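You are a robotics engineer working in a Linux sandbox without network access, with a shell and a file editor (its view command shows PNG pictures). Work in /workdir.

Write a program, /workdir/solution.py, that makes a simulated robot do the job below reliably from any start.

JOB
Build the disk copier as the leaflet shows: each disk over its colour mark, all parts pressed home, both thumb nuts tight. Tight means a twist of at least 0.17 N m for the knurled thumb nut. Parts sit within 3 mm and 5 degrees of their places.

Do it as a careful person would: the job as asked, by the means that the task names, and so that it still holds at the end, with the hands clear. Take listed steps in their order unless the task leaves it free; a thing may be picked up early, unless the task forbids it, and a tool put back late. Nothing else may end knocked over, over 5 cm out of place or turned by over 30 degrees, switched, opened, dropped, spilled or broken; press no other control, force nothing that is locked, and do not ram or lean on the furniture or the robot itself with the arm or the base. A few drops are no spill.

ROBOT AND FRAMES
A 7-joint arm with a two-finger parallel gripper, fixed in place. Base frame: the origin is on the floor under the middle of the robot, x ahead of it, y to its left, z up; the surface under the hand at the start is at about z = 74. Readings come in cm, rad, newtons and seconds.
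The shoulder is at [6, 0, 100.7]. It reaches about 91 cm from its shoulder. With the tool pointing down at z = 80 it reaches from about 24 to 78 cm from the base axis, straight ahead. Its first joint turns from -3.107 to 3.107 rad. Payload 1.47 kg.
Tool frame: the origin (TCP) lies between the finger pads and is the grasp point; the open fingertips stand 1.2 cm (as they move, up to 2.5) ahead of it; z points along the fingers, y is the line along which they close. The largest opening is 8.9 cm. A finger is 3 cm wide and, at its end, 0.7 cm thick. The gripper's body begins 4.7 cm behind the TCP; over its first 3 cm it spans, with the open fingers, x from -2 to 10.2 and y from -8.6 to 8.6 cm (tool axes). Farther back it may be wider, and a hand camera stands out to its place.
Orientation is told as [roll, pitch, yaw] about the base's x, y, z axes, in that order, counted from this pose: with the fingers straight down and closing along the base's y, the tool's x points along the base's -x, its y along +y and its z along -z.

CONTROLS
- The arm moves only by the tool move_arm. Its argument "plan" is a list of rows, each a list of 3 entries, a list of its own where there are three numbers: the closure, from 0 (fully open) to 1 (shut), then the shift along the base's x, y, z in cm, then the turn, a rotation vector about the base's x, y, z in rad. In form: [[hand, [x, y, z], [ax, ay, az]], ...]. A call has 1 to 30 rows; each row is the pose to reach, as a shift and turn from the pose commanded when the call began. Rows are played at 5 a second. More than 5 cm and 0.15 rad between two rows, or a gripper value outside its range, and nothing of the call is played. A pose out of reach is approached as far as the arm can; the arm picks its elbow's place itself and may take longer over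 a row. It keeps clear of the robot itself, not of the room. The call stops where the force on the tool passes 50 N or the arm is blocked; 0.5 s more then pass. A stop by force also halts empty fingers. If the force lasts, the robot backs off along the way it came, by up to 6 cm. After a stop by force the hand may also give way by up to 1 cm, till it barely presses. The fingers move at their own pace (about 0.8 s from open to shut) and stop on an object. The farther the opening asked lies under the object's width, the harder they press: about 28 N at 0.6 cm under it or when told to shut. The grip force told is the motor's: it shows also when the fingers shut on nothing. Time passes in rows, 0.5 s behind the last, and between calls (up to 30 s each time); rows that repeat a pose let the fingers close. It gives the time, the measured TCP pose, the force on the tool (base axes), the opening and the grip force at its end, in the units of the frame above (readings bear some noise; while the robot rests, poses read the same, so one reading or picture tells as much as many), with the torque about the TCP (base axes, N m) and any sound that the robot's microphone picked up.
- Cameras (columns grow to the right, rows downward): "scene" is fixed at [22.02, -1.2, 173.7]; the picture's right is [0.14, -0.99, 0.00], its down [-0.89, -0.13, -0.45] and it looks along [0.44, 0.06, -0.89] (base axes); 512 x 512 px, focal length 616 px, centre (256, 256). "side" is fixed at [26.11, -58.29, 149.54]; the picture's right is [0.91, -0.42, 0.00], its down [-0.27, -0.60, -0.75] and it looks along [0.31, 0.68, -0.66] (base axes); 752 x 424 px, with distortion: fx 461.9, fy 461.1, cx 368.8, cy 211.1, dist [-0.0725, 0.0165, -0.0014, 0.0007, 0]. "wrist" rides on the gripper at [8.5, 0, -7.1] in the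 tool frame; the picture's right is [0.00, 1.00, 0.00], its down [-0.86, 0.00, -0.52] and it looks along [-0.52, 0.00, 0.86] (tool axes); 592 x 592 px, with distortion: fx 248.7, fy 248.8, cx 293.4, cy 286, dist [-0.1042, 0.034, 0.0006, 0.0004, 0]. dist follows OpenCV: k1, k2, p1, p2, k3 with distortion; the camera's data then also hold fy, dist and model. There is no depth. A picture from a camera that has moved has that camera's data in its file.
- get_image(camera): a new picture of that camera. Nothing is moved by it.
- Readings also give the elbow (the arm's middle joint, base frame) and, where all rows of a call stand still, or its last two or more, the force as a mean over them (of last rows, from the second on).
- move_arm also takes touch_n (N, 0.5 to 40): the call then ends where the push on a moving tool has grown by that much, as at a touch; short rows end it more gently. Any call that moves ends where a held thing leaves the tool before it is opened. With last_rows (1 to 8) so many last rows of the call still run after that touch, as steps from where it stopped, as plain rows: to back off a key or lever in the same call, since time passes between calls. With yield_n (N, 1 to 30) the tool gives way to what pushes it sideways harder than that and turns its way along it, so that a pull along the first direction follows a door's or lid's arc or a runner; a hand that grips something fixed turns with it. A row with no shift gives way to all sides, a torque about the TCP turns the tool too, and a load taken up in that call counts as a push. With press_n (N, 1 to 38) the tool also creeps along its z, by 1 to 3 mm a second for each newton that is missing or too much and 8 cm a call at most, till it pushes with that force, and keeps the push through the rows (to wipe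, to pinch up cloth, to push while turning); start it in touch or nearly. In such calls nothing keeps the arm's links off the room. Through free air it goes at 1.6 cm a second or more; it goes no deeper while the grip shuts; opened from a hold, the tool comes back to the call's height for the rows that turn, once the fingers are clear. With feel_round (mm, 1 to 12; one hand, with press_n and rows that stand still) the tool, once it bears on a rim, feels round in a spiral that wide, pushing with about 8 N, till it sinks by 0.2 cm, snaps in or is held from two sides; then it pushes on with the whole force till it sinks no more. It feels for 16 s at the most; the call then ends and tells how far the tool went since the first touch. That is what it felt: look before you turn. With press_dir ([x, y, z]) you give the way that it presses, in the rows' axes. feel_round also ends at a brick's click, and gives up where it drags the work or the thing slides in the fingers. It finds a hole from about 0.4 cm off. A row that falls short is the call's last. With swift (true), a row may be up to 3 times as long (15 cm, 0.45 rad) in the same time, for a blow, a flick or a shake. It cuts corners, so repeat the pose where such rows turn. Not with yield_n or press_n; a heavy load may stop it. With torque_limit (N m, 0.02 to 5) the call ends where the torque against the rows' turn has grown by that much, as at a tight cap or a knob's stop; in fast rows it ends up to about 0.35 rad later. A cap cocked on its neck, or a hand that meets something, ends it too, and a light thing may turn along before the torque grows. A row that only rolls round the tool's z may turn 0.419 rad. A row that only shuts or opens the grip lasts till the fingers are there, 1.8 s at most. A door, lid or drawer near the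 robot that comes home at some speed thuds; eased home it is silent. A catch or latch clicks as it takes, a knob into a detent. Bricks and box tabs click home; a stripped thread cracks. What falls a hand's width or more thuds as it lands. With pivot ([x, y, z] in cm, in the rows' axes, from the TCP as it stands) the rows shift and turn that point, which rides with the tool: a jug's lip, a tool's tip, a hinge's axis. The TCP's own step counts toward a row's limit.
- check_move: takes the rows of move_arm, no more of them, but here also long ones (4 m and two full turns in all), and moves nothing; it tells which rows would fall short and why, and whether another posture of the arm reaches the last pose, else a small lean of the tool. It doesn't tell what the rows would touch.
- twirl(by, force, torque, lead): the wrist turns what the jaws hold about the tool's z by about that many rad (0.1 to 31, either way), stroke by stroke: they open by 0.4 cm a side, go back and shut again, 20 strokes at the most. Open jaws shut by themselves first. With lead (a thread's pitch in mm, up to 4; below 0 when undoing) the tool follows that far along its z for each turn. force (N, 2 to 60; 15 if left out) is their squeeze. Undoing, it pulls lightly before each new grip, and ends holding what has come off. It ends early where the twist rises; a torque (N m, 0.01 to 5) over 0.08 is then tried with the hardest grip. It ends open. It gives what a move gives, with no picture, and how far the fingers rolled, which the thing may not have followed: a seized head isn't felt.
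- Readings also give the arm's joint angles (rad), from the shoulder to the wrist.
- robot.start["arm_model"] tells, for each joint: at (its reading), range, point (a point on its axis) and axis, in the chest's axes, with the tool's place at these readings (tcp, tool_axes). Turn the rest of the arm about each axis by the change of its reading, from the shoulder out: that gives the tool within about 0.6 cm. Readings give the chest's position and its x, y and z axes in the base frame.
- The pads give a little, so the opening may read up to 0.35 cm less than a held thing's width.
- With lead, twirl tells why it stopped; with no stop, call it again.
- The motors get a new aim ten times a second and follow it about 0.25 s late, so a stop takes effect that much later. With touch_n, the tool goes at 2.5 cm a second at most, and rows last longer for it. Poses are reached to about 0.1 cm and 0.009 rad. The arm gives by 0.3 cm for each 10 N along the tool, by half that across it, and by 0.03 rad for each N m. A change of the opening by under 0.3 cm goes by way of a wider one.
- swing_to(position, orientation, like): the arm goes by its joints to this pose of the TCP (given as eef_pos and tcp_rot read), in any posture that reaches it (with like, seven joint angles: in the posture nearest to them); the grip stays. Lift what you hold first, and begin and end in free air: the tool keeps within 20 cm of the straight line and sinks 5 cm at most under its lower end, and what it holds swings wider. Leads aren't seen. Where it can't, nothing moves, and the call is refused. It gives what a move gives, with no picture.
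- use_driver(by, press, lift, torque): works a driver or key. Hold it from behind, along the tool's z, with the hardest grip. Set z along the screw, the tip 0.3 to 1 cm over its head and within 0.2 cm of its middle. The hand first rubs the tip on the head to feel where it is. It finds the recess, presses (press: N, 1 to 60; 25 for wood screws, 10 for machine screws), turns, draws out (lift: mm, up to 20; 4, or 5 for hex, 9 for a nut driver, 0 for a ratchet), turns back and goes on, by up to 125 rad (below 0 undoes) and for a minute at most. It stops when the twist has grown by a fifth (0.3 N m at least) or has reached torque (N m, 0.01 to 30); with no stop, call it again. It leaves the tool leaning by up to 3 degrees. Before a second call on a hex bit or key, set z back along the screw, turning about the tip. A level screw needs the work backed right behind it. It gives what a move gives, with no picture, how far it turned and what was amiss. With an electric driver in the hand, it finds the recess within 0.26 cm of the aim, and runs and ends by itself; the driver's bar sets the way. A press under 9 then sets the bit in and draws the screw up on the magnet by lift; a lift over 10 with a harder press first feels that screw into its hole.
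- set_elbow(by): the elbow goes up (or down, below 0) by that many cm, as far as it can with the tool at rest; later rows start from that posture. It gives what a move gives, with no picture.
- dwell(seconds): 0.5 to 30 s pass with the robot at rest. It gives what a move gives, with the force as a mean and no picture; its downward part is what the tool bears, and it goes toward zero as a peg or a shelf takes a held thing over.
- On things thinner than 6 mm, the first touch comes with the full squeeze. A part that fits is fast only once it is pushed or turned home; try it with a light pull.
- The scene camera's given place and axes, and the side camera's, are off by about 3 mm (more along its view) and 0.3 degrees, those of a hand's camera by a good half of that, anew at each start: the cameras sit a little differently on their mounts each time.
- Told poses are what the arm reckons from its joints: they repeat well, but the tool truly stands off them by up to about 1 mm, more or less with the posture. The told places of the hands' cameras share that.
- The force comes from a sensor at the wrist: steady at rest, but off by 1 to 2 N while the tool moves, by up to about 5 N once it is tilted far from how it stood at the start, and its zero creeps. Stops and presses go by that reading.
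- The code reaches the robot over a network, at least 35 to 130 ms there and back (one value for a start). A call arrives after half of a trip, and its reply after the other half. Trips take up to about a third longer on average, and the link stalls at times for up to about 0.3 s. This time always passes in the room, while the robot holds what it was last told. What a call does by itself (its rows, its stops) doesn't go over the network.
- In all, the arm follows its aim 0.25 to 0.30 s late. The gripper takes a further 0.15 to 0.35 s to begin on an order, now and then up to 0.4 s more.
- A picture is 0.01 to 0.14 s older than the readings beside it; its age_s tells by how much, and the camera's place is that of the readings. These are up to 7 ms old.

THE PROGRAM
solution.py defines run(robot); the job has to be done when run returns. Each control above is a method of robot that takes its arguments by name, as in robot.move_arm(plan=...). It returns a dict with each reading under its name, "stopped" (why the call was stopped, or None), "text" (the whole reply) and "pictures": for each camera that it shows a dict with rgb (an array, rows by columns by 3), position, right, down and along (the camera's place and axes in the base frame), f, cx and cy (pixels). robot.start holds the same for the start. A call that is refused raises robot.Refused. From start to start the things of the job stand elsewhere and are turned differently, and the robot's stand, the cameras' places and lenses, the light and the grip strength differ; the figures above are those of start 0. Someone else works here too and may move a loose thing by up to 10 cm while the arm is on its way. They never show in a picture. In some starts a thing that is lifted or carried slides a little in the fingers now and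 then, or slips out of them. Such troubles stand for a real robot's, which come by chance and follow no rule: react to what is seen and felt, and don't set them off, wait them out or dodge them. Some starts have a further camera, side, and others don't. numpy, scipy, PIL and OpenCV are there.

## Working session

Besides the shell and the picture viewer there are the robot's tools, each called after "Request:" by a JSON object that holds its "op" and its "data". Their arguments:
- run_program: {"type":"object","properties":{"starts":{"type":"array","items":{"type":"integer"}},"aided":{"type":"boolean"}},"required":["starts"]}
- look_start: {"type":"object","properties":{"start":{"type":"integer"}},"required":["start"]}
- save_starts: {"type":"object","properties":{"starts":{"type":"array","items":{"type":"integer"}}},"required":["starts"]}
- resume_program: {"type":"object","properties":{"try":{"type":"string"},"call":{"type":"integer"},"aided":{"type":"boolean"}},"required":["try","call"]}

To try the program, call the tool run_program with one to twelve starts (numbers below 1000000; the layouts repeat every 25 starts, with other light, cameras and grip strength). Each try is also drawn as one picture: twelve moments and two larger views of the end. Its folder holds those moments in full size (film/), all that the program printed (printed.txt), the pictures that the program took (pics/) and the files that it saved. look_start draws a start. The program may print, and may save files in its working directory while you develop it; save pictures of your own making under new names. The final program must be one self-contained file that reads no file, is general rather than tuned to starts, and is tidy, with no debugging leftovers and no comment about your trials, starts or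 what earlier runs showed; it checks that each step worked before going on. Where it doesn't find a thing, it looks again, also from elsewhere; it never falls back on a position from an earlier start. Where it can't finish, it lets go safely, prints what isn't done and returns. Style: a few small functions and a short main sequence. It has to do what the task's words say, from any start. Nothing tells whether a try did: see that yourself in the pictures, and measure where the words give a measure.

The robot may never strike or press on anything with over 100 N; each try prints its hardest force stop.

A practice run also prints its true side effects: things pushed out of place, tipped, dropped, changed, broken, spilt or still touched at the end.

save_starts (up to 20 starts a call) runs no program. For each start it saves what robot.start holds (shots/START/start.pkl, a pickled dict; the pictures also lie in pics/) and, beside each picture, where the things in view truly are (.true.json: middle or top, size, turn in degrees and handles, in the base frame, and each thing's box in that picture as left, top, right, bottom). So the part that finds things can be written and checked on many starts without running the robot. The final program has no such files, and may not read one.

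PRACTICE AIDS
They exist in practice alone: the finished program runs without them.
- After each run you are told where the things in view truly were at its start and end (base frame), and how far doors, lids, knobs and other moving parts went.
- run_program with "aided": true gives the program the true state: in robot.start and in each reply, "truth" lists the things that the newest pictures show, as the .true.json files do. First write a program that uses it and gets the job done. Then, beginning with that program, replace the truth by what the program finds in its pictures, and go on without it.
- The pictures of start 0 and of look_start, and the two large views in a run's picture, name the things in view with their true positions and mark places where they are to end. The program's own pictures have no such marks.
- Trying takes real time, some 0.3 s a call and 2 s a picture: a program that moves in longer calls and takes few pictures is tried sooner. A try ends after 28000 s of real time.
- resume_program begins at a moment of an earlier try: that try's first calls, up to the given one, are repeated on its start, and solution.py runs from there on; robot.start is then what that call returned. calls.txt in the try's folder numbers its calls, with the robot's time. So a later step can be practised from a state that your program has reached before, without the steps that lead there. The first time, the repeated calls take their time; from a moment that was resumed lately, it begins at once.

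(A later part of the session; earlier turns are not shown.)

```bash
cd /workdir && cat src/40_arm.py src/50_plan.py
```

```text
# ---------------------------------------------------------------- the arm

class Linkage:
    """The arm's kinematics, for many postures at once."""

    def __init__(self, start):
        model, chest = start["arm_model"], frame(start["chest position"], start["chest axes"])
        self.zero, self.limits = np.array(model["at"]), np.array(model["range"])
        self.points, self.axes = apply(chest, model["point"]), unit(np.array(model["axis"]) @ chest[:3, :3].T)
        self.tool = chest @ frame(model["tcp"], model["tool_axes"])
        pitch = self.axes[5]
        fore, wrist = (frame(self.points[5], [np.cross(pitch, along), pitch, along]) for along in self.axes[[4, 6]])
        self.links = union([box(5, 8, (-18, 5)).at(fore), box(8, 12, (-40, -14)).at(fore),
                            box((-12.2, 4.5), 5, (-6, 8)).at(wrist)])
        self.carriers = [4, 4, 5]

    def motions(self, joints):
        """How each link has moved since the start."""
        turns = Rotation.from_rotvec(((joints - self.zero)[..., None] * self.axes).reshape(-1, 3))
        steps = np.tile(np.eye(4), (len(joints), 7, 1, 1))
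        steps[..., :3, :3] = turns.as_matrix().reshape(-1, 7, 3, 3)
        steps[..., :3, 3] = self.points - np.einsum("njab,jb->nja", steps[..., :3, :3], self.points)
        for j in range(1, 7):
            steps[:, j] = steps[:, j - 1] @ steps[:, j]
        return steps

    def tools(self, joints):
        return self.motions(joints)[:, -1] @ self.tool

    def link_poses(self, joints):
        return self.motions(joints)[:, self.carriers] @ self.links.poses

    def solve(self, poses):
        """Postures with the elbow up for the tool's poses, and their margin to the limits (below 0: none)."""
        joints = np.tile([0, 0.5, 0, 1.4, 0, 1.2, 0.0], (len(poses), 1))
        joints[:, 0] = heading(poses[:, :3, 3] - 25 * poses[:, :3, 2] - self.points[0])
        joints[:, 6] = joints[:, 0] - heading(poses[:, :3, 0])
        for _ in range(10):
            motions = self.motions(joints)
            tools = motions[:, -1] @ self.tool
            axes = np.einsum("njab,jb->nja", motions[..., :3, :3], self.axes)
            points = np.einsum("njab,jb->nja", motions[..., :3, :3], self.points) + motions[..., :3, 3]
            slopes = np.concatenate([np.cross(axes, tools[:, None, :3, 3] - points) / 30, axes], axis=2)
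            slopes[:, 2] = 0
            error = np.c_[(poses - tools)[:, :3, 3] / 30, rotation_between(tools, poses)]
            step = slopes @ np.linalg.solve(slopes.swapaxes(1, 2) @ slopes + 1e-3 * np.eye(6), error[..., None])
            joints += np.clip(step[..., 0], -0.5, 0.5)
            joints[:, 3] = np.maximum(joints[:, 3], 0.55)
        joints[:, 6] = wrap(joints[:, 6])
        margins = np.c_[joints - self.limits[:, 0], self.limits[:, 1] - joints,
                        joints[:, 3] - 0.62, joints[:, 5] - 0.15, 1.9 - abs(joints[:, 4])]
        return joints, np.where(np.linalg.norm(error, axis=1) < 0.003, margins.min(1), -1)


def line(start, end, step=4.5):
    """The poses on the straight way from one pose to another."""
    way = step_between(start, end)
    count = int(max(np.linalg.norm(way[:3]) / step, np.linalg.norm(way[3:]) / 0.14)) + 1
    return np.array([twist(start[:3, 3], way * k / count) @ start for k in range(1, count + 1)])


OUT_OF_REACH = "out of reach"


def must(stopped):
    if stopped:
        raise Trouble(f"the arm was stopped: {stopped}")


class Arm:
    """The robot's controls, in terms of tool poses; aim is the pose last commanded."""

    def __init__(self, robot):
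        self.robot, self.linkage = robot, Linkage(robot.start)
        self.closure, self.mount, self.snaps, self.pops = 0.0, np.eye(4), 0, 0
        self.read(robot.start)
        self.aim, self.sure = self.pose, False

    def call(self, control, **arguments):
        try:
            return getattr(self.robot, control)(**arguments)
        except self.robot.Refused as refusal:
            raise Trouble(f"the robot refused: {refusal}") from refusal

    def read(self, reply):
        self.reply, self.joints, self.opening = reply, np.array(reply["joint angles"]), reply["opening"]
        self.pose = shift(reply["eef_pos"]) @ turn(Rotation.from_euler("xyz", reply["tcp_rot"]).as_rotvec()) @ DOWN
        sounds = " ".join(row for row in reply["text"].splitlines() if row.startswith("heard"))
        self.snaps += "snap" in sounds
        self.pops += "pop" in sounds
        return reply["stopped"] or (OUT_OF_REACH if OUT_OF_REACH in reply["text"] else None)

    def follow(self, poses, **options):
        """Goes through the poses and comes to rest; tells why it stopped, if it did."""
        poses = [*poses, poses[-1], poses[-1]]
        for first in range(0, len(poses), 30):
            rows = poses[first:first + 30]
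            plan = [[self.closure, *step_between(self.aim, row).reshape(2, 3).tolist()] for row in rows]
            stopped = self.read(self.call("move_arm", plan=plan, **options))
            if stopped:
                way = unit(step_between(self.aim, rows[-1]))
                reached = twist(self.aim[:3, 3], way * (way @ step_between(self.aim, self.pose))) @ self.aim
                self.aim, self.sure = reached if "pose now lies on" in stopped else self.pose, False
                if "left the tool" in stopped:
                    raise Trouble("it slipped out of the fingers")
                return stopped
            self.aim = rows[-1]
        return None

    def move(self, pose, step=4.5, **options):
        return self.follow(line(self.aim, pose, step), **options)

    def rise(self, height, step=4.5, **options):
        return self.move(shift(0, 0, height) @ self.aim, step, **options)

    def twirl(self, angle, **options):
        stopped = self.read(self.call("twirl", by=angle, **options))
        self.aim, self.sure, self.closure = self.pose, False, 1 - self.opening / WIDEST
        return stopped

    def open(self, width):
        self.closure = float(np.clip(1 - width / WIDEST, 0, 1))
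        self.follow([self.aim])

    def settle(self):
        """In free air: takes up the exact aim and the planned posture, by steps so small that the tool stays put."""
        planned = self.linkage.solve(self.aim[None])[0][0]
        angles = Rotation.from_matrix((self.aim @ DOWN)[:3, :3]).as_euler("xyz")
        for _ in range(4):
            off = abs(planned - self.joints).max()
            if self.sure and off < 0.15:
                return
            like = self.joints + (planned - self.joints) * 0.3 / max(off, 0.3)
            try:
                reply = self.robot.swing_to(position=self.aim[:3, 3].tolist(), orientation=angles.tolist(), like=like.tolist())
            except self.robot.Refused:
                return
            if self.read(reply):
                self.aim, self.sure = self.pose, False
                must(reply["stopped"])
            self.sure = True

    def look(self):
        """A picture of the hand's camera."""
        hand = hand_solid(self.opening)
        picture = self.call("get_image", camera="wrist")["pictures"]["wrist"]
        return View(picture, Boxes(hand.poses[:-2], hand.halves[:-2]).at(self.pose)).correct(self.mount)


# ---------------------------------------------------------------- planning

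REACH_IN, LET_GO = 0.8, 0.5      # how much wider than a part the fingers open to take it and to leave it


class Bench:
    """What is known of the things on the table; holders tells what each part stands in, slots where it came from."""

    def __init__(self):
        self.poses, self.holders, self.slots, self.seats = {}, {}, {}, dict(SEATS)

    def solids(self, *without):
        things = [SHAPES[name].solid.at(pose) for name, pose in self.poses.items() if name not in without]
        return union([box(150, 150, (TABLE - 5, TABLE)), *things])

    def middle(self):
        """The frame on the table halfway from the rack to the tray."""
        rack, tray = self.poses["rack"], self.poses["tray"]
        return flat(*(rack + tray)[:2, 3] / 2, TABLE, heading((tray - rack)[:3, 3]))

    def seat(self, name):
        return self.poses["base"] @ flat(*self.seats[name][:4])

    def home(self, name):
        holder, slot = self.slots[name]
        return self.poses[holder] @ slot, holder

    def fitted(self, name):
        return self.holders.get(name) == "base"

    def astray(self, name):
        """Whether a part lies about, with no slot or out of it."""
        return name in LOOSE or self.holders[name] is None

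    def put(self, name, pose, holder=None):
        self.poses[name], self.holders[name] = pose, holder

    def forget(self, *names):
        for name in names:
            self.poses.pop(name, None)
            self.holders.pop(name, None)

    def neighbours(self, name, reach):
        """The loose parts within reach of a part, nearest first."""
        solid = SHAPES[name].solid.at(self.poses[name])
        gaps = {other: distances(SHAPES[other].solid.at(self.poses[other]).corners(), solid).min()
                for other in LOOSE if other != name and not self.fitted(other)}
        return sorted((other for other in gaps if gaps[other] < reach), key=gaps.get)

    def correct(self, name, pose):
        """Moves a thing together with all that stands in it."""
        change = pose @ inverse(self.poses[name])
        for other in self.poses:
            if name in (other, self.holders.get(other)):
                self.poses[other] = change @ self.poses[other]


def pinches(solid, axis, weight):
    """Ways to pinch a solid along an axis: its width, the tool's poses, and how poor a hold each one is."""
    low, high = solid.corners().min(0), solid.corners().max(0)
    half, closing = (high - low) / 2, np.eye(3)[axis]
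    pad = np.array([(u, 0, -v) for u in np.arange(-1.35, 1.5, 0.3) for v in np.arange(0.1, 4.0, 0.2)])
    tips = []
    for angle in np.arange(48) * PI / 24:
        along = turn(angle * closing)[:3, :3] @ (X if axis == 2 else Z)
        side = np.cross(closing, along)
        deep, wide = abs(along) @ half, abs(side) @ half
        depths = [d for d in (0.6, 0.8, 1.0, 1.25, 1.5, 1.8, 2.2, 2.6, 3.1, 3.7, 4.4, 5.2) if d < 2 * deep + 0.7]
        offsets = [s * k for s in (0.25, 0.5, 0.8, 1.1, 1.5, 2, 2.6, 3.4) if s < wide + 0.9 for k in (-1, 1)]
        pose = frame((low + high) / 2 - deep * along, [side, closing, along])
        tips += [pose @ shift(offset, 0, depth) for offset in [0] + offsets for depth in depths]
    tips = np.array(tips)
    touching = (distances(pad @ tips[:, :3, :3].swapaxes(1, 2) + tips[:, None, :3, 3], solid) == 0).any(-1)
    tips, touching = tips[touching.sum(1) > 3], touching[touching.sum(1) > 3]
    shares = touching / touching.sum(1, keepdims=True)
    middles = shares @ pad
    spread = np.sqrt(shares @ (pad ** 2).sum(1) - (middles ** 2).sum(1))
    lever = np.linalg.norm((np.einsum("nij,nj->ni", tips[:, :3, :3], middles) + tips[:, :3, 3] - weight)[:, :2], axis=1)
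    depth = (touching * -pad[:, 2]).max(1) + 0.1
    length = depth + (touching * (pad[:, 2] + 9)).max(1) - 8.9
    edge_on = half[axis] < 0.5
    hold = (0.8 + 0.7 * lever) / spread + 1 / depth + 1 / length + 0.4 * middles[:, 0] ** 2 + 1.5 * edge_on
    tools = tips @ shift(0, 0, -fingertip(2 * half[axis]))
    return 2 * half[axis], np.concatenate([tools @ flip for flip in HALF_TURNS]), np.tile(hold, 2)


def lean_cost(tools):
    lean = np.arccos(np.clip(-tools[..., 2, 2], -1, 1))
    level = np.arcsin(np.clip(abs(tools[..., 2, 1]), 0, 1))
    return np.where((lean < 1.2) & (level < 0.9), lean + 2 * lean ** 2 + 3 * level, np.inf)


def tightness(linkage, tools, hand, rise, obstacles):
    """How cramped the arm is at each of the tool's poses and above them; inf where it cannot be there."""
    joints, margin = linkage.solve(tools)
    margin = np.minimum(margin, linkage.solve(shift(0, 0, rise) @ tools)[1])
    costs, able = np.full(len(tools), np.inf), margin > 0.04
    room = np.minimum(gap(tools[able, None] @ hand.poses, hand.halves, obstacles),
                      gap(linkage.link_poses(joints[able]), linkage.links.halves, obstacles) - 0.5)
    eyes, tips = (tools[able] @ LENS)[:, :3, 3], (tools[able] @ shift(3 * Z))[:, :3, 3]
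    hidden = ray_hits(eyes + 2 * Z, tips - eyes, obstacles, -0.4) < 0.8
    cramp = 5 * np.maximum(0.3 - margin[able], 0) + 8 * np.maximum(0.55 - room, 0) ** 2 + hidden
    costs[able] = np.where(room > 0.08, cramp, np.inf)
    for height in (4, 8, 12):
        able = np.flatnonzero(costs < np.inf)
        costs[able[gap(shift(0, 0, height) @ tools[able, None] @ hand.poses, hand.halves, obstacles, 0.1) < 0.08]] = np.inf
    return costs


def straddling_grasps():
    """The grasps across a wall that lies on either face, with the fingertips just clear of the floor."""
    tools, hold = [], []
    for (up, y), lean, x in itertools.product(((Y, -0.38), (-Y, 0.07)), np.arange(-8, 9) * PI / 24, np.arange(-7, 8) / 2):
        along = apply(turn(lean * Z), -up)
        side = np.cross(Z, along)
        tip = frame((x, y, 4.4) + 1.5 * np.sign(side @ up) * side, [side, Z, along])
        tools += [tip @ shift(0, 0, -fingertip(8.8)) @ flip for flip in HALF_TURNS]
        hold += 2 * [4 + 1.5 * abs(x)]
    return 8.8, np.array(tools), np.array(hold)


def grasps_of(name):
    shape = SHAPES[name]
    grasps = [pinches(solid, axis, middle_of(shape)) for solid, axis in shape.grips]
    if name in WALLS:
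        return grasps + [straddling_grasps()]
    if name in NUTS:
        return [(width, np.concatenate([k @ tools for k in shape.alike]), np.tile(hold, len(shape.alike)))
                for width, tools, hold in grasps]
    return grasps


def turning_grasps():
    """The grasps in which a nut lies on the tool's axis."""
    tools = np.array([flat(0, 0, 0.2 + fingertip(2.4), k * PI / 12) @ DOWN for k in range(24)])
    return [(2.4, tools, np.zeros(24))]


Plan = namedtuple("Plan", "cost tool width goal")      # tool: its pose in the part's frame; goal: a number


def plan_carry(linkage, bench, name, grasps, goals, drawbacks, rise):
    """The best grasp with which a part can be taken from where it is to one of the goals."""
    shape, now, obstacles = SHAPES[name], bench.poses[name], bench.solids(name)
    best = Plan(np.inf, None, 0, None)
    for width, tools, hold in grasps:
        taking, leaving = hand_solid(width, width + REACH_IN), hand_solid(width, width + LET_GO)
        snug = hand_solid(width + 0.1)
        hold = hold + lean_cost(now @ tools)
        tools, hold = tools[hold < best.cost], hold[hold < best.cost]
        pairs = hold[:, None] + lean_cost(goals @ tools[:, None]) + drawbacks
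        order, pick = np.argsort(pairs, axis=None), np.full(len(tools), np.nan)
        for first in range(0, len(order), 150):
            batch = order[first:first + 150]
            if pairs.flat[batch[0]] >= best.cost:
                break
            grasp, goal = np.divmod(batch, len(goals))
            new = np.unique(grasp[np.isnan(pick[grasp])])
            if len(new):
                fits = gap(tools[new, None] @ snug.poses, snug.halves, shape.solid) > 0
                pick[new] = np.where(fits, tightness(linkage, now @ tools[new], taking, 4, obstacles), np.inf)
            costs = pairs.flat[batch] + pick[grasp]
            hopeful = costs < best.cost
            if hopeful.any():
                costs[hopeful] += tightness(linkage, goals[goal[hopeful]] @ tools[grasp[hopeful]], leaving, rise, obstacles)
                k = costs.argmin()
                if costs[k] < best.cost:
                    best = Plan(costs[k], tools[grasp[k]], width, goal[k])
    return best


def free_spots(bench, name, shoulder):
    """A few points with much room round them, on the tray and on the table between it and the rack."""
    spots = np.r_[apply(bench.middle(), list(itertools.product(range(-16, 17, 2), range(-16, 5, 2), [0]))),
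                  apply(bench.poses["tray"], list(itertools.product((-3, 0, 3), range(-9, 1, 3), [SLAB])))]
    things = bench.solids(name)
    higher = things.corners()[:, 2].reshape(-1, 8).max(1) > spots[:, 2:] + 0.2
    room = np.where(higher, distances(spots + 0.5 * Z, things), np.inf).min(1)
    merit = np.minimum(room, 10) - 0.1 * abs(np.linalg.norm((spots - shoulder)[:, :2], axis=1) - 52)
    chosen = []
    for k in np.argsort(-merit):
        if not chosen or merit[k] > 2.5 and np.linalg.norm(spots[k] - chosen, axis=1).min() > 7:
            chosen.append(spots[k])
    return chosen[:6]


def steady(shape, attitude):
    """Whether a shape stays as it is laid down in an attitude."""
    corners = apply(attitude, shape.solid.corners() - middle_of(shape))
    feet = corners[corners[:, 2] < corners[:, 2].min() + 0.1, :2]
    return min(feet.max(0).min(), -feet.min(0).max()) > 0.35


def resting_places(bench, name, shoulder):
    """Groups of poses in which a part may be left, with their holder: its slot, then ever farther from upright."""
    shape = SHAPES[name]
    if name in bench.slots:
        pose, holder = bench.home(name)
        yield pose @ np.array(shape.alike), holder
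    spots, spins = free_spots(bench, name, shoulder), shape.alike[:3 if name in NUTS else 1]
    for attitudes in (ATTITUDES[3:5], ATTITUDES[1:3]) if name in WALLS else (ATTITUDES[:1], ATTITUDES[1:5], ATTITUDES[5:]):
        ways = [turn(k * PI / 4 * Z) @ attitude @ spin
                for attitude in attitudes if steady(shape, attitude) for spin in spins for k in range(8)]
        if ways:
            yield np.array([resting(shape, spot, way) for spot in spots for way in ways]), None


def righting_costs(linkage, bench, name, poses):
    """How cramped the arm would be on taking a part from each of the poses so as to stand it up; inf where it has no room."""
    shape, obstacles = SHAPES[name], bench.solids(name)
    costs = np.where(gap(shift(0.3 * Z) @ poses[:, None] @ shape.solid.poses, shape.solid.halves, obstacles) > 0.1, 0, np.inf)
    if poses[0, 2, 2] > 0.9:
        return costs
    tools = [flat(*apply(pose, top_of(shape))[:2], apply(pose, middle_of(shape))[2], heading(pose[:3, 2] + 0.01 * pose[:3, 0]))
             @ turn(0.9 * Y) @ shift(4.3 * Z) @ DOWN @ flip for pose in poses for flip in HALF_TURNS]
    return costs + tightness(linkage, np.array(tools), hand_solid(3, 4), 4, obstacles).reshape(-1, 2).min(1)


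def raised(linkage, pose, level):
    """The pose lifted to a level, and drawn in as far as it takes to reach it there."""
    inward = (linkage.points[0] - pose[:3, 3]) * (1, 1, 0)
    steps = np.arange(0, np.clip(np.linalg.norm(inward) - 40, 1, 30), 2)
    poses = np.array([shift(k * unit(inward) + max(level - pose[2, 3], 0) * Z) @ pose for k in steps])
    return poses[np.argmax(linkage.solve(poses)[1] > 0.02)]


def plan_way(linkage, start, wrist, end, carried, obstacles):
    """Poses that lead the tool, with the solid that it carries, clear of the obstacles to the end; wrist: the last joint now."""
    best, lowest = None, min(start[2, 3], end[2, 3])
    for level in lowest + np.arange(0, 45, 4):
        a, b = raised(linkage, start, level), raised(linkage, end, level)
        ends, margins = linkage.solve(np.array([a, b]))
        if margins.min() < -0.9:
            continue
        ends[0, 6] = wrist + wrap(ends[0, 6] - wrist)
        for count in range(1, 150):
            joints = np.linspace(*ends, count + 1)
            swing = linkage.tools(joints)
            if (np.linalg.norm(np.diff(swing[:, :3, 3], axis=0), axis=1).max() < 4.5
                    and np.linalg.norm(rotation_between(swing[:-1], swing[1:]), axis=1).max() < 0.14):
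                break
        up, down = line(start, a), line(b, end)
        sides = np.concatenate([up, down])
        room = min(gap(swing[:, None] @ carried.poses, carried.halves, obstacles, 3).min(),
                   gap(linkage.link_poses(joints), linkage.links.halves, obstacles, 3).min(),
                   3 + 20 * gap(sides[:, None] @ carried.poses, carried.halves, obstacles).min())
        if best is None or room > best[0]:
            best = room, np.concatenate([up, swing[1:-1], [b], down])
        if room > 2.9:
            break
    if best is None or best[0] < 0.5:
        raise Trouble("there is no clear way for the arm")
    return best[1]
```

```bash
cd /workdir && cat src/55_scout.py
```

```text
# ---------------------------------------------------------------- looking round

HIGH = 31      # a height of the tool over the table at which it clears all that stands there
ALL_ROUND = (0.8, 2.4, 3.9, 5.5)


def viewpoint(target, distance, yaw, lean=0.0):
    """The tool's pose from which the hand's camera has a point in the middle of its picture."""
    return shift(target) @ turn(yaw * Z) @ DOWN @ turn(lean * Y) @ shift(-apply(LENS, distance * Z))


def solve_mount(views, fits, base):
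    """The camera's offset and the one pose of the base that agree best with its poses in the views."""
    points = np.array(list(itertools.product((-11, -4, 4, 11), (-4.5, 4.5), (0, 3))) + [(-12, 0, 13), (12, 0, 13)])
    seen = [view.project(apply(pose, points)) for view, pose in zip(views, fits)]

    def poses(x):
        return shift(x[:3]) @ turn(x[3:6]), base @ flat(x[6], x[7], 0, x[8])

    def errors(x):
        mount, pose = poses(x)
        misses = [view.correct(mount).project(apply(pose, points)) - pixels for view, pixels in zip(views, seen)]
        return np.r_[np.ravel(misses), x[:3] / (0.2, 0.2, 0.5), x[3:6] / 0.004]

    return poses(optimize.least_squares(errors, np.zeros(9), loss="soft_l1", f_scale=0.5).x)


class Scout:
    """Moves the arm through free air and finds things."""

    def __init__(self, robot):
        self.arm, self.bench, self.white = Arm(robot), Bench(), None
        self.linkage = self.arm.linkage
        self.shoulder = self.linkage.points[0]
        self.held, self.grasp = None, None      # the part in the hand, and its pose in the tool frame
        self.lost = None      # the last known pose of a part that has gone missing
        scene = View(robot.start["pictures"]["scene"])
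        self.centre = scene.eye + scene.pose[:3, 2] * (TABLE - scene.eye[2]) / scene.pose[2, 2]

    def carried(self):
        hand = hand_solid(self.arm.opening)
        return union([hand, SHAPES[self.held].solid.at(self.grasp)]) if self.held else hand

    def travel(self, pose):
        """Goes to a pose through free air; where the arm falls short, it goes on from a better posture."""
        arm = self.arm
        for _ in range(3):
            stopped = arm.follow(plan_way(self.linkage, arm.aim, arm.joints[6], pose, self.carried(), self.bench.solids(self.held)))
            must(stopped != OUT_OF_REACH and stopped)
            arm.settle()
            if not stopped:
                break
        must(stopped)

    def overhead(self, pose):
        """The tool's pose raised till all that it carries is higher than the posts."""
        lowest = span(self.carried().at(pose))[0]
        return raised(self.linkage, pose, pose[2, 3] + TABLE + STUD_TOP + 1.5 - lowest)

    def look_round(self, target, distance, sides, *without):
        """Views of a point from some sides, told from the way out from the robot, as far as the arm gets there."""
        views, hand, obstacles = [], self.carried(), self.bench.solids(self.held)
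        ways = sorted(itertools.product((1, 1.25, 1.5), (0, -0.3, 0.3), (0, 0.25, 0.5, -0.25, -0.45)),
                      key=lambda way: 2 * way[0] + 0.5 * abs(way[1]) + abs(way[2]))
        for side in heading(target - self.shoulder) + np.array(sides):
            poses = np.array([viewpoint(target, k * distance, side + yaw, lean) for k, yaw, lean in ways])
            eyes = (poses @ LENS)[:, :3, 3]
            clear = ray_hits(eyes, target - eyes, self.bench.solids(self.held, *without)) > 0.93
            joints, margins = self.linkage.solve(poses)
            room = np.minimum(gap(poses[:, None] @ hand.poses, hand.halves, obstacles, 3),
                              gap(self.linkage.link_poses(joints), self.linkage.links.halves, obstacles, 3))
            for pose in poses[clear & (margins > 0.1) & (room > 2.9)][:1]:
                self.travel(pose)
                views.append(self.arm.look())
        return views

    def sweep(self, radius):
        """Views from an arc high over the place that the scene camera looks at."""
        views = []
        for angle in heading(self.centre - self.shoulder) + 0.3 * np.arange(-3, 4):
            self.travel(flat(*self.shoulder[:2], TABLE + HIGH, angle) @ flat(radius, 0, 0, PI / 2) @ DOWN)
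            views.append(self.arm.look())
        self.white = white_of(views)
        return views

    def sights(self, colour, views, *without):
        """The views with their layers for a colour; what is known and is no mere floor is left out of them."""
        covers = [SHAPES[name].solid.at(pose) for name, pose in self.bench.poses.items()
                  if name not in ("rack", "tray", "top bar", "bar rests", *without)]
        return [(view, colour_layers(view, colour, self.white, covers)) for view in views]

    def colour_order(self, views, places, *without):
        """For each of the disks' colours the place that has it, and how clearly they show."""
        table = np.array([colour_at(places, self.sights(colour, views, *without)).mean(1) for colour in DISK_COLOURS])
        order = optimize.linear_sum_assignment(-table)[1]
        return order, table[range(6), order].mean()

    def refit(self, name, views, doubt, searches=(1.0, 0.3)):
        if self.held:
            self.bench.poses[self.held] = self.arm.pose @ self.grasp
        return fit(SHAPES[name], self.bench.poses[name], views, self.bench.solids(name), doubt, searches=searches)

    def shown_at(self, name, pose, views, least):
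        """The pose, near the given one, at which the views show a part's edges and some of its colour; None if they do not."""
        shape, others = SHAPES[name], self.bench.solids(name)
        match = fit(shape, pose, views, others, sliding(shape, pose, 0.1, (0.15, 0.15, 0.4)))
        points = apply(match.pose, probes(shape)[2])
        tints = np.concatenate([sample(layers, view.project(points))[view.shows(points, others), 0]
                                for view, layers in self.sights(shape.colour, views, *self.bench.poses)])
        tinted = tints.sum() > 0.05 * len(tints) or name in WALLS      # a wall shows its tint only where it lies flat
        return match.pose if match.share > least and tinted else None

    def confirm(self, name, views, doubt):
        """Corrects a thing's pose from the views; it is trouble if they do not show it there."""
        match = self.refit(name, views, doubt)
        if match.share < 0.35:
            raise Trouble(f"the {name} is not where it was")
        self.bench.correct(name, match.pose)

    def sight(self, name, views, slack):
        """Corrects a part's pose from the views, by way of the rack or tray if it stands in one."""
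        holder = self.bench.holders.get(name)
        if holder in ("rack", "tray"):
            self.confirm(holder, views, loose(slack, 0.05 * slack, 0.001))
            self.confirm(name, views, loose(0.05, 0.002, 0.01, 0.005))
        else:
            self.confirm(name, views, loose(slack, 0.15 * slack))

    def find_standing(self, name, views, centre, reach, floor=TABLE, part=None):
        """The two ways round in which a large flat thing, or a part of it, may stand where its colour shows."""
        shape = SHAPES[name] if part is None else SHAPES[name]._replace(solid=part)
        points = lattice(centre, reach, [floor - centre[2, 3] + 2 * shape.solid.halves[0, 2]], 1.0)
        pose, merit = search(shape, self.sights(shape.colour, views), points, self.bench.solids(name), shift(floor * Z))
        if merit < 0.35:
            raise Trouble(f"the {name} was not found")
        middle = shape.solid.poses[0]
        return [pose @ middle @ half @ inverse(middle) for half in HALF_TURNS]

    def find_holders(self, views):
        """Finds the tray and the rack, and what stands in their slots."""
        bench, dots = self.bench, np.outer(np.linspace(-0.5, 0.5, 5), Y)
        stick = apply(SLOTS["boot stick"][1], top_of(SHAPES["boot stick"]) + dots)[None]
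        tabs = np.array([apply(slot, top_of(SHAPES["red disk"]) + dots) for slot in DISK_SLOTS])
        purple = self.sights("purple", views)
        bench.put("tray", max(self.find_standing("tray", views, shift(self.centre), 55),
                              key=lambda pose: colour_at(apply(pose, stick), purple).mean()))
        bench.put("rack", max(self.find_standing("rack", views, shift(self.centre), 55, part=RACK_FRONT),
                              key=lambda pose: self.colour_order(views, apply(pose, tabs))[1]))
        for name in ("tray", "rack"):
            self.confirm(name, views, loose(0.6, 0.04, 0.001))
        order, clearness = self.colour_order(views, apply(bench.poses["rack"], tabs))
        if clearness < 0.35:
            raise Trouble("the disks were not found")
        disks = {f"{colour} disk": ("rack", DISK_SLOTS[k]) for colour, k in zip(DISK_COLOURS, order)}
        bench.slots.update({**SLOTS, **disks})
        for name in bench.slots:
            bench.put(name, *bench.home(name))

    def find_base(self, views):
        fits = [fit(SHAPES["base"], pose, views, self.bench.solids("base"), loose(0.6, 0.04, 0.001))
                for pose in self.find_standing("base", views, self.bench.middle(), 30)]
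        best = max(fits, key=lambda match: match.share + self.colour_order(views, apply(match.pose, MARKS))[1])
        self.bench.put("base", best.pose)

    def find_bar(self, views):
        bench = self.bench
        bench.put("top bar", self.find_standing("top bar", views, bench.middle(), 30, TABLE + RESTS)[0], "bar rests")
        self.confirm("top bar", views, loose(0.6, 0.04))
        bench.put("bar rests", bench.poses["top bar"])
        bench.slots["top bar"] = ("bar rests", np.eye(4))

    def find_others(self, names, views):
        """Finds things that are no part of the job, where they are there, so as to keep clear of them."""
        middle = self.bench.middle()
        for name in names:
            shape, yaws = SHAPES[name], heading(middle[:3, 0]) + np.array([-1, 1]) * (PI if name == "cell holder" else 0.3)
            points = lattice(middle, 75, [13], 1.5) if name in LEAFLETS else lattice(middle @ shift(50, 0, 0), 22, [1.5], 0.7)
            pose, merit = search(shape, self.sights(shape.colour, views), points, self.bench.solids(), shift(TABLE * Z), yaws)
            if merit > (0.35 if name in LEAFLETS else 0.25):
                self.bench.put(name, pose)

    def calibrate(self):
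        """Finds how the hand's camera sits on its mount, from views of the base all round."""
        base = self.bench.poses["base"]
        views = self.look_round(apply(base, 3 * Z), 28, (0.6, 1.8, 3.1, 4.3, 5.5), "base")
        fits = [self.refit("base", [view], loose(0.5, 0.03, 0.3, 0.01)) for view in views]
        clear = [(view, match.pose) for view, match in zip(views, fits) if match.share > 0.4]
        if len(clear) < 3:
            raise Trouble("the base does not show clearly")
        self.arm.mount, self.bench.poses["base"] = solve_mount(*zip(*clear), base)
        return views

    def guess(self, name, views, barred):
        """The point at which a part most likely lies: anywhere on the bench, or ever farther round where it was lost."""
        shape, bar, others = SHAPES[name], self.bench.poses["bar rests"], union([self.bench.solids(), *barred])
        sights = self.sights(shape.colour, views)
        if name in LOOSE:
            points = lattice(self.bench.middle() @ shift(12, -4, 0), (43, 32), (0.7, 1.7, 2.7), 0.7)
        else:
            points = lattice(shift(self.lost[:2, 3], TABLE), 5 + 7 * len(barred), (0.7, 2.3, 4.5, 7), 0.7)
        found = [search(shape, sights, points, others)]
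        if name == "power module":      # it hardly shows on the dark bar
            found.append(search(shape, sights, lattice(bar, (13, 2.4), [1.5], 0.3), others, shift(0, 0, bar[2, 3] + 0.6)))
        return apply(max(found, key=lambda entry: entry[1])[0], middle_of(shape))

    def identify(self, names, spot, views):
        """Which of some parts of one colour lies at a spot, and how; None if none of them does."""
        sights, solids = self.sights(SHAPES[names[0]].colour, views), self.bench.solids()
        starts = lattice(shift(spot + 0.6 * Z), 0.7, [0], 0.7).reshape(-1, 3)
        floors = np.unique((starts[:, 2] - ray_hits(starts, -Z, solids)).round(1))
        found = {name: locate(SHAPES[name], spot, sights, solids, floors) for name in names}
        name = max(found, key=lambda name: found[name][0])
        merit, pose = found[name]
        if merit > 1.25 or name not in LOOSE and self.shown_at(name, pose, views, 0.62) is not None:
            return name, pose
        return None

    def find_loose(self, names, views):
        """Finds parts that lie about, by their colours in the views, and makes sure of each from close by."""
        missing, barred = list(names), [cylinder(24, (TABLE - 5, TABLE + HIGH))]
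        while missing and len(barred) < 7:
            shape = SHAPES[missing[0]]
            spot = self.guess(missing[0], views, barred)
            close = self.look_round(spot, min(15.5 + 2.2 * shape.solid.halves.max(), 29), ALL_ROUND)
            alike = [name for name in missing if SHAPES[name].colour == shape.colour and name != NUTS[NUTS[0] in missing]]
            found = self.identify(alike, spot, close) if close else None
            if found:
                self.bench.put(*found)
                missing.remove(found[0])
            else:
                barred.append(box(1.5, 1.5, 5).at(shift(spot)))
                views = close + (self.overview() if missing[0] in LOOSE else views)
        if missing:
            raise Trouble(f"the {missing[0]} was not found")

    def overview(self):
        """Views of the whole bench from above."""
        places = apply(self.bench.middle(), [(-4, -12, 0), (-4, 10, 0), (16, 10, 0), (36, 12, 0), (36, -12, 0), (16, -14, 0)])
        return [view for k, place in enumerate(places) for view in self.look_round(place + 3 * Z, 32, [(0.7, -0.7)[k % 2]])]

    def find_parts(self, views):
        """Finds anew the loose parts that are not yet fitted; the fan may stand in a slot of the tray."""
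        bench, slot = self.bench, self.bench.poses["tray"] @ FAN_SLOT
        names = [name for name in LOOSE if not bench.fitted(name)]
        bench.forget(*names)
        if "fan" in names and colour_at(lattice(slot, (0, 2), (3, 4, 5), 1), self.sights("black", views)).mean() > 0.55:
            bench.put("fan", slot, "tray")
        self.find_loose([name for name in names if name not in bench.poses], views)

    def read_marks(self, views):
        order, clearness = self.colour_order(views, apply(self.bench.poses["base"], MARKS), "base")
        if clearness < 0.3:
            raise Trouble("the colour marks do not show")
        for colour, k in zip(DISK_COLOURS, order):
            self.bench.seats[f"{colour} disk"] = SEATS[f"{colour} disk"]._replace(x=DISK_X[k])

    def survey(self, radius):
        """Finds all the things of the job."""
        self.arm.open(WIDEST)
        self.travel(raised(self.linkage, self.arm.aim, TABLE + HIGH))
        self.bench = Bench()
        views = self.sweep(radius)
        for find in (self.find_holders, self.find_bar, self.find_base):
            find(views)
        self.find_others(LEAFLETS, views)
        close = self.calibrate()
        self.read_marks(close)
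        views = [view.correct(self.arm.mount) for view in views + close] + self.overview()
        for name in ("tray", "rack", "top bar"):
            self.confirm(name, views, loose(0.3, 0.02, 0.001))
        self.find_others(("battery", "cell holder"), views)
        self.find_parts(views)

    def get_bearings(self):
        """Surveys the bench, and again from elsewhere if something is not found."""
        for radius in (56, 50, 61):
            try:
                return self.survey(radius)
            except Trouble as trouble:
                print(f"Looking again: {trouble}.")
        raise Trouble("the things of the job were not all found")

    def find_moved(self, name, views):
        """Makes sure of a large thing's pose, and looks for it round about if it is not there."""
        shape, was = SHAPES[name], self.bench.poses[name]
        if self.refit(name, views, loose(0.5, 0.03, 0.001)).share < 0.35:
            inside = [other for other, holder in self.bench.holders.items() if holder == name]
            points = lattice(was, 14, [2 * shape.solid.halves[0, 2]], 1.0)
            sights, others = self.sights(shape.colour, views, name, *inside), self.bench.solids(name, *inside)
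            self.bench.correct(name, search(shape, sights, points, others, was, (-0.8, 0.8))[0])
        self.confirm(name, views, loose(0.6, 0.04, 0.001))

    def look_for(self, name, pose, holder):
        """Looks from several sides whether a part is at a pose, or near it, and notes it there if so; returns the views."""
        self.bench.put(name, pose, holder)
        views = self.look_round(apply(pose, top_of(SHAPES[name])), 22, ALL_ROUND, name)
        self.bench.forget(name)
        pose = self.shown_at(name, pose, views, 0.54) if views else None
        if pose is not None:
            self.bench.put(name, pose, holder)
        return views

    def tell_ends(self, name):
        """Looks which end of a wall is its top; that does not show from its back."""
        bench, middle = self.bench, middle_of(SHAPES[name])
        pose = bench.poses[name]
        views = self.look_round(apply(pose, middle), 24, ALL_ROUND, name)
        fits = [fit(SHAPES[name], pose @ twist(middle, np.r_[0, 0, 0, angle * Y]), views, bench.solids(name), loose(0.3, 0.05))
                for angle in (0, PI)]
        bench.put(name, max(fits, key=lambda match: match.share).pose)
        self.confirm(name, views, loose(0.1, 0.02))

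    def look_again(self, name):
        """Finds out where things are now, and a part that has given trouble above all."""
        bench, views = self.bench, self.overview()
        for large in ("base", "tray", "rack"):
            self.find_moved(large, views)
        self.lost = bench.poses.get(name, self.lost)
        bench.forget(name)
        for pose, holder in ([] if name in LOOSE else [bench.home(name)]) + [(bench.seat(name), "base")]:
            if name not in bench.poses and np.linalg.norm((pose - self.lost)[:2, 3]) < 15:
                views = views + self.look_for(name, pose, holder)
        if name not in bench.poses and name not in LOOSE:
            self.find_loose([name], views)
        self.find_parts(views)
```

```bash
cd /workdir && cat src/60_job.py src/70_main.py
```

```text
# ---------------------------------------------------------------- handling

NUDGES = [0.075 * np.sqrt(k) * np.array([np.cos(2.4 * k), np.sin(2.4 * k)]) for k in range(22)]
Goal = namedtuple("Goal", "holder place depth")      # a pose in a holder's frame, at the bottom of a slot that deep


class Handler(Scout):
    """Takes parts, carries them and leaves them."""

    def __init__(self, robot):
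        super().__init__(robot)
        self.origin, self.width = None, 0      # where the held part came from, and the opening that holds it
        self.missed = []      # tool poses in which the fingers did not get a part

    def plan(self, name, grasps, goals, drawbacks, rise):
        """The best way to carry a part; it shuns grasps that have failed."""
        for missed in self.missed:
            tool = inverse(self.bench.poses[name]) @ missed
            grasps = [(width, tools, hold + 3 * nearly(tools, tool, 1.5, 0.4)) for width, tools, hold in grasps]
        return plan_carry(self.linkage, self.bench, name, grasps, goals, drawbacks, rise)

    def straddle(self, grip):
        """Reaches round a part that only just fits: one finger pushes it on till the other drops past it."""
        closing = grip[:3, 1]
        foot = min(apply(grip, [(x, WIDEST / 2 + 0.7, fingertip(WIDEST)) for x in (-1.5, 1.5)]), key=lambda point: point[2])
        tilted = twist(foot, np.r_[0, 0, 0, 0.13 * np.cross(Z, closing)]) @ grip
        steps = ((tilted, 0.35, 1.0), (tilted, -0.25, 0.15), (grip, -0.45, 0.03))
        return any(self.arm.move(shift(offset * closing) @ pose, step, touch_n=6) for pose, offset, step in steps)

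    def pick(self, name, plan):
        """Looks at a part from above and from close by, and lifts it with the planned grasp."""
        arm, poses = self.arm, self.bench.poses
        self.travel(self.overhead(poses[name] @ plan.tool))
        arm.open(plan.width + REACH_IN)
        far = arm.look()
        self.sight(name, [far], 0.3)
        grip = poses[name] @ plan.tool
        self.travel(shift(0, 0, span(SHAPES[name].solid.at(poses[name]))[1] + 1 - apply(grip, 2.6 * Z)[2]) @ grip)
        near = arm.look()
        if name in LOOSE:
            self.sight(name, [near], 0.15)
        self.sight(name, [far, near], 0.15)
        grip = poses[name] @ plan.tool
        if not (self.straddle(grip) if plan.width + REACH_IN > WIDEST else arm.move(grip, 1.0, touch_n=6)):
            arm.open(0)
        if arm.closure < 1 or abs(arm.opening - plan.width) > 0.4:
            self.missed.append(grip)
            raise Trouble(f"the fingers did not get the {name}")
        error = inverse(grip) @ arm.pose
        tool = plan.tool @ shift(error[:3, 3] * (1, 0, 1)) @ turn(rotation_between(np.eye(4), error) * Y)
        self.held, self.grasp, self.width = name, inverse(tool), arm.opening
        self.origin, self.bench.holders[name] = (poses[name], self.bench.holders[name]), None
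        must(arm.rise(2.5, 0.8))

    def check_grasp(self, view):
        """Finds where the part is in the fingers, in case it has slid or swung."""
        shape, tool = SHAPES[self.held], self.arm.pose
        side, closing, along = tool[:3, :3].T
        ways = np.array([[*0.04 * closing, 0, 0, 0], [*0.04 * side, 0, 0, 0], [0, 0, 0.04, *0.005 * along],
                         [0, 0, 0.6, 0, 0, 0], [*0.3 * side, 0, 0, 0], [0, 0, 0, *0.1 * closing]])
        still, slid, swung = (fit(shape, tool @ self.grasp, [view], self.bench.solids(self.held), ways[:count],
                                  apply(tool, 1.5 * Z)) for count in (3, 4, 6))
        if max(still.share, slid.share, swung.share) < 0.34 and still.count:
            raise Trouble(f"the {self.held} does not show in the fingers as it should")
        if swung.share > max(1.35 * still.share, 1.35 * slid.share, 0.5):
            self.grasp = inverse(tool) @ swung.pose
        elif slid.share > 1.12 * still.share:
            self.slide((slid.pose - tool @ self.grasp)[2, 3])
        return still, slid, swung

    def slide(self, rise):
        self.grasp = inverse(self.arm.pose) @ shift(0, 0, rise) @ self.arm.pose @ self.grasp

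    def tool_over(self, goal, height, nudge=(0, 0)):
        return self.bench.poses[goal.holder] @ shift(nudge, height) @ goal.place @ inverse(self.grasp)

    def height_over(self, goal):
        return (self.arm.pose @ self.grasp - self.bench.poses[goal.holder] @ goal.place)[2, 3]

    def aim_at(self, holder, doubt):
        """Looks at the held part and at what it is to go into, unless it hides that."""
        view = self.arm.look()
        self.check_grasp(view)
        if self.held != "top bar":
            self.confirm(holder, [view], loose(doubt, 0.05 * doubt, 0.001))

    def hover(self, goal):
        """Carries the held part to just above a slot, taking aim on the way."""
        self.travel(self.overhead(self.tool_over(goal, goal.depth)))
        self.aim_at(goal.holder, 0.3)
        self.travel(self.tool_over(goal, goal.depth + 3.5))
        if self.arm.move(self.tool_over(goal, goal.depth + 1.5), 0.5, touch_n=6):
            must(self.arm.rise(1.5))
        self.aim_at(goal.holder, 0.1)

    def touch(self, goal, nudge, start=1.5):
        """Lets the held part down a little way into a slot; tells whether it met something."""
        self.arm.move(self.tool_over(goal, goal.depth + start, nudge), touch_n=6)
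        return self.arm.move(self.tool_over(goal, goal.depth - 0.7, nudge), 0.25, touch_n=4)

    def sidle(self, goal, nudge):
        """Leads a disk in corner first, pushing a wall that leans inward out of its way; tells whether it met something."""
        arm, corner = self.arm, shift(0, 3.5, 0)
        tilted = goal._replace(place=goal.place @ corner @ turn(-0.17 * X) @ inverse(corner))
        arm.move(self.tool_over(tilted, goal.depth + 1, nudge - 0.5 * Y[:2]), 1.5, touch_n=6)
        if arm.rise(-1.45, 0.25, touch_n=4):
            return True
        arm.move(self.tool_over(tilted, goal.depth - 0.45, nudge + 0.45 * Y[:2]), 0.1, touch_n=2.5)
        pivot = arm.aim @ self.grasp @ corner @ shift(0.4 * Z)
        upright = pivot @ turn(0.17 * X) @ inverse(pivot) @ arm.aim
        return arm.move(upright, 0.2, touch_n=4) or arm.move(self.tool_over(goal, goal.depth - 0.7, nudge), 0.1, touch_n=4)

    def goes_in(self, goal, nudge, enter, slack, force):
        """Tries once to push the held part down its slot, and takes it back up if it stays higher than the slack."""
        arm, heard = self.arm, self.arm.snaps
        if not enter(goal, nudge) and self.height_over(goal) > 1:
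            arm.rise(0.7 - self.height_over(goal), 0.4, touch_n=8)
        if self.height_over(goal) < 0.9 and arm.snaps == heard:
            arm.rise(-self.height_over(goal) - (0.6 if force else 0), 0.15, touch_n=force or 5)
        if arm.snaps > heard or self.height_over(goal) < slack:
            return True
        must(arm.rise(goal.depth + 1.5 - self.height_over(goal), 1.5))
        return False

    def feel_slide(self, goal):
        """Touches the held part down beside its slot, to learn how far it has slid in the fingers."""
        must(self.arm.rise(2.5, 1.5))
        if self.touch(goal, (0, 0.7 * np.sign(goal.place[1, 3] + 0.1)), 4):
            self.slide(goal.depth - self.height_over(goal))
            must(self.arm.rise(1.5))

    def lower(self, goal, force):
        """Puts the held part into a slot, and pushes it on to the bottom with a force; it feels for the way in."""
        self.hover(goal)
        if self.goes_in(goal, (0, 0), self.touch, 0.2, force):
            return
        if goal.depth > 1:
            self.feel_slide(goal)
        enter = self.sidle if goal.depth > 5 else self.touch
        for nudge in NUDGES:
            if goal.depth < 1:
                self.aim_at(goal.holder, 0.1)
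            if self.goes_in(goal, nudge, enter, np.clip(goal.depth - 0.7, 0.2, 0.9), force):
                return
        raise Trouble(f"the {self.held} does not go in")

    def release(self, pose, holder=None):
        """Leaves the held part at a pose, and lifts the fingers over it."""
        name, self.held = self.held, None
        self.arm.open(self.arm.opening + LET_GO)
        self.bench.put(name, pose, holder)
        must(self.arm.rise(span(SHAPES[name].solid.at(pose))[1] + 2 - apply(self.arm.aim, 2.6 * Z)[2], 1.5))

    def set_down(self, pose, holder=None):
        """Leaves the held part in a holder's slot, or on what lies under the pose."""
        if holder in ("rack", "tray"):
            place = inverse(self.bench.poses[holder]) @ pose
            self.lower(Goal(holder, place, SLAB - place[2, 3]), 4)
        else:
            self.travel(shift(0, 0, 1.5) @ pose @ inverse(self.grasp))
            self.check_grasp(self.arm.look())
            self.arm.move(shift(0, 0, -0.7) @ pose @ inverse(self.grasp), 0.25, touch_n=3)
        self.release(pose, holder)

    def set_aside(self, name):
        """Leaves a part in its slot, or else on a free spot, upright if that can be done; tells whether it could."""
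        sag = 0.6 if name in NUTS else 0      # a nut is so low that the fingertips may meet the table first
        for goals, holder in resting_places(self.bench, name, self.shoulder):
            drawbacks = np.zeros(len(goals)) if holder else righting_costs(self.linkage, self.bench, name, goals)
            goals, drawbacks = goals[drawbacks < np.inf], drawbacks[drawbacks < np.inf]
            plan = self.plan(name, grasps_of(name), shift(0, 0, sag) @ goals, drawbacks, 3)
            if plan.cost < np.inf:
                self.pick(name, plan)
                self.set_down(goals[plan.goal], holder)
                if name in WALLS and not holder:
                    self.tell_ends(name)
                else:
                    self.sight(name, [self.arm.look()], 0.4)
                return True
        return False

    def press(self, name):
        """Presses on a part's top with the shut fingertips; tells how far above its seat it stays."""
        arm, seat = self.arm, self.bench.seat(name)
        tools = np.array([seat @ turn(k * PI / 4 * Z) @ DOWN @ turn(lean * axis)
                          for k in range(8) for axis in (X, Y) for lean in np.arange(-4, 5) * 0.12])
        tips = box(1.5, 0.7, (fingertip(0), fingertip(0))).corners() @ tools[:, :3, :3].swapaxes(1, 2)
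        lowest = tips[..., 2:] < tips[..., 2:].min(1, keepdims=True) + 0.01
        tools[:, :3, 3] = apply(seat, top_of(SHAPES[name])) - (tips * lowest).sum(1) / lowest.sum(1)
        costs = tightness(self.linkage, tools, hand_solid(0), 3, self.bench.solids(name)) + lean_cost(tools)
        if costs.min() == np.inf:
            raise Trouble(f"the fingers cannot press the {name}")
        tool = tools[np.argmin(costs + 0.1 * np.linalg.norm(rotation_between(arm.aim, tools), axis=1))]
        self.travel(self.overhead(tool))
        arm.open(0)
        self.travel(shift(0, 0, 2.5) @ tool)
        heard = arm.snaps
        arm.rise(-3, 0.3, touch_n=4)
        if arm.snaps == heard:
            arm.rise(-2.5, 0.15, touch_n=20)
        left = arm.pose[2, 3] - tool[2, 3]
        must(arm.move(shift(0, 0, 2.5) @ tool))
        return left

    def let_go(self):
        """Puts back what the fingers still hold, or else sets it down where it is, and lifts the hand clear."""
        arm = self.arm
        if self.held and arm.opening > self.width - 0.15:
            try:
                self.set_down(*self.origin)
            except Trouble:
                if self.held and arm.opening > self.width - 0.15:
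                    arm.rise(TABLE - arm.aim[2, 3], 0.4, touch_n=4)
        if self.held:
            self.lost = arm.pose @ self.grasp
            self.bench.forget(self.held)
        self.held = None
        arm.open(arm.opening + LET_GO)
        arm.rise(5, 1.5)
        self.travel(self.overhead(arm.aim))


# ---------------------------------------------------------------- the job

AWKWARD = 7      # a plan that costs more than this is worth a new grasp on the way
ATTEMPTS = 6


class Job(Handler):
    """Fits the parts to the base."""

    def __init__(self, robot):
        super().__init__(robot)
        self.undone = list(SEATS)
        self.mended = 0      # how many of the pops heard have been seen to

    def plan_fitting(self, name):
        """The plan that takes a part straight to its seat, its place there, and how far above that it is left."""
        seat = self.bench.seats[name]
        choices = [(flat(*seat[:4]) @ alike, early) for alike in SHAPES[name].alike for early in sorted({0, seat.glides})]
        goals = np.array([self.bench.poses["base"] @ shift(0, 0, early) @ place for place, early in choices])
        grasps = turning_grasps() if name in NUTS else grasps_of(name)
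        plan = self.plan(name, grasps, goals, [early for _, early in choices], seat.mouth - seat.z + 2)
        return plan, *choices[plan.goal or 0]

    def make_way(self, name):
        """Stands a part where it can be taken better, or else moves one of its neighbours; tells whether it could."""
        if self.bench.astray(name) and self.set_aside(name):
            return True
        if name == "front wall" and "back wall" in self.undone:      # the leaflet has both in one step
            self.install("back wall")
            return True
        return any(self.set_aside(other) for other in self.bench.neighbours(name, 10))

    def prepare(self, name):
        """Moves loose parts till there is a good way to take a part to its seat, and returns that way."""
        for moves in range(6):
            riders = [other for other in self.bench.neighbours(name, 0.6) if name == "top bar"
                      and span(SHAPES[other].solid.at(self.bench.poses[other]))[1] > TABLE + RESTS + 0.4]
            plan, place, early = self.plan_fitting(name)
            awkward = plan.cost == np.inf or (plan.cost > AWKWARD and self.bench.astray(name) and moves < 2)
            if not (riders or awkward) or not self.make_way([*riders, name][0]):
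                break
        if plan.cost == np.inf:
            raise Trouble(f"the fingers cannot get at the {name}")
        return plan, place, early

    def bring(self, name):
        """Takes a part to its seat and leaves it there."""
        seat = self.bench.seats[name]
        for _ in range(3):
            plan, place, early = self.prepare(name)
            self.pick(name, plan)
            if name not in NUTS:
                force = 0 if early else 12 if seat.snaps else 5
                self.lower(Goal("base", shift(0, 0, early) @ place, seat.mouth - seat.z - early), force)
            elif not self.start_thread(seat):
                self.set_down(*self.origin)
                self.bench.poses[name] = self.bench.poses[name] @ shift(1.2 * Z) @ turn(PI * X)      # it is upside down
                continue
            return self.release(self.bench.poses["base"] @ place, "base")
        raise Trouble(f"the {name} takes the thread neither way up")

    def wound_back(self, tool):
        """A pose of the tool, turned about its own axis so that the wrist has room for a stroke."""
        tools = np.array([tool @ turn(k * PI / 12 * Z) for k in range(24)])
        return tools[np.argmin(abs(self.linkage.solve(tools)[0][:, 6] + 1.3))]

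    def start_thread(self, seat):
        """Sets the held nut on its stud and turns it till it withstands a light pull; False if it just slides over the stud."""
        arm, base = self.arm, self.bench.poses["base"]
        place = inverse(base) @ self.wound_back(base @ flat(*seat[:4]) @ inverse(self.grasp)) @ self.grasp
        goal = Goal("base", flat(*seat[:3], heading(place[:3, 0])), seat.mouth - seat.z)
        self.hover(goal)
        for nudge in NUDGES:
            must(arm.move(self.tool_over(goal, goal.depth + 0.8, nudge)))
            arm.move(self.tool_over(goal, -0.1, nudge), 0.15, touch_n=4)
            if self.height_over(goal) < 0.25 and not arm.rise(1.5, 0.15, touch_n=6):
                return False
            turned = twist((arm.aim @ self.grasp)[:3, 3], np.array([0, 0, -0.1, 0, 0, -2.6])) @ arm.aim
            must(arm.move(turned))
            if arm.rise(0.8, 0.1, touch_n=3):
                must(arm.move(shift(0, 0, 0.05) @ turned))
                return True
        raise Trouble(f"the {self.held} does not take the thread")

    def tighten(self, name):
        """Runs a nut down its stud till the twist rises, and pulls it up well over the twist asked for."""
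        arm, seat = self.arm, self.bench.seat(name)
        for turns in (4, 2, 2, 2, 2):
            tool = self.wound_back(seat @ shift(0, 0, 0.2 + fingertip(2.4) + PITCH * turns) @ DOWN)
            arm.open(2.4 + REACH_IN)
            self.travel(shift(0, 0, 3) @ tool)
            must(arm.move(tool, 1.0, touch_n=6))
            tight = "twist" in (arm.twirl(2 * PI * turns, lead=10 * PITCH, torque=0.22) or "")
            if tight:
                arm.twirl(2.0, lead=10 * PITCH, torque=0.3)
            arm.open(2.4 + REACH_IN)
            must(arm.rise(3.5, 1.5))
            must(arm.move(arm.aim @ turn(-arm.joints[6] / 2 * Z)))
            if tight:
                return
        raise Trouble(f"the {name} does not get tight")

    def stands_proud(self, name):
        """Looks whether a part stands higher than its seat; it is trouble if it is not there at all."""
        match = self.refit(name, [self.arm.look()], loose(0.05, 0.01, 0.4, 0.005))
        if match.share < 0.35:
            raise Trouble(f"the {name} does not show in its seat")
        return (match.pose - self.bench.seat(name))[2, 3] > 0.3

    def secure(self, name, heard):
        """Makes sure that a part in its seat is home: heard to snap, seen to be down, pressed or screwed tight."""
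        if name in NUTS:
            self.tighten(name)
            if self.stands_proud(name):
                raise Trouble(f"the {name} has not gone down")
        elif self.arm.snaps == heard and (self.bench.seats[name].snaps or self.stands_proud(name)):
            if abs(self.press(name)) > 0.25 and self.arm.snaps == heard:
                raise Trouble(f"the {name} does not go home")

    def install(self, name):
        """Fits a part; after trouble it lets go, looks where things are and tries again."""
        heard = self.arm.snaps
        for attempt in range(ATTEMPTS):
            try:
                if attempt:
                    self.let_go()
                    self.look_again(name)
                if not self.bench.fitted(name):
                    self.bring(name)
                self.secure(name, heard)
                return self.undone.remove(name)
            except Trouble as trouble:
                print(f"Trouble with the {name}: {trouble}.")
        raise Trouble(f"the {name} could not be fitted")

    def find_popped(self):
        """After a catch was heard to pop, the part that looks least seated is to be pressed again, or fitted anew if it leans."""
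        arm, bench = self.arm, self.bench
        names = [name for name, seat in SEATS.items() if seat.snaps and bench.fitted(name)]
        if arm.pops == self.mended or not names:
            return
        self.mended = arm.pops
        if arm.pops > ATTEMPTS:
            raise Trouble("parts keep popping out of their catches")
        views = self.look_round(apply(bench.poses["base"], 5 * Z), 28, ALL_ROUND, "base", *SEATS)
        self.confirm("base", views, loose(0.3, 0.02, 0.001))
        poses = {name: self.refit(name, views, loose(0.3, 0.02, 0.1, 0.2)).pose for name in names}
        offsets = {name: np.linalg.norm(apply(poses[name] - bench.poses[name], top_of(SHAPES[name]))) for name in names}
        name = max(names, key=offsets.get)
        self.undone.insert(0, name)
        if offsets[name] > 0.4:
            bench.put(name, poses[name])


def run(robot):
    job = Job(robot)
    try:
        job.get_bearings()
        while job.undone:
            job.install(job.undone[0])
            job.find_popped()
        print("The copier is built, and both nuts are tight.")
    except Trouble as trouble:
        print(f"Stopped, since {trouble}. Not done: {', '.join(job.undone)}.")
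    try:
        job.let_go()
    except Trouble as trouble:
        print(f"The hand is not clear: {trouble}.")
```

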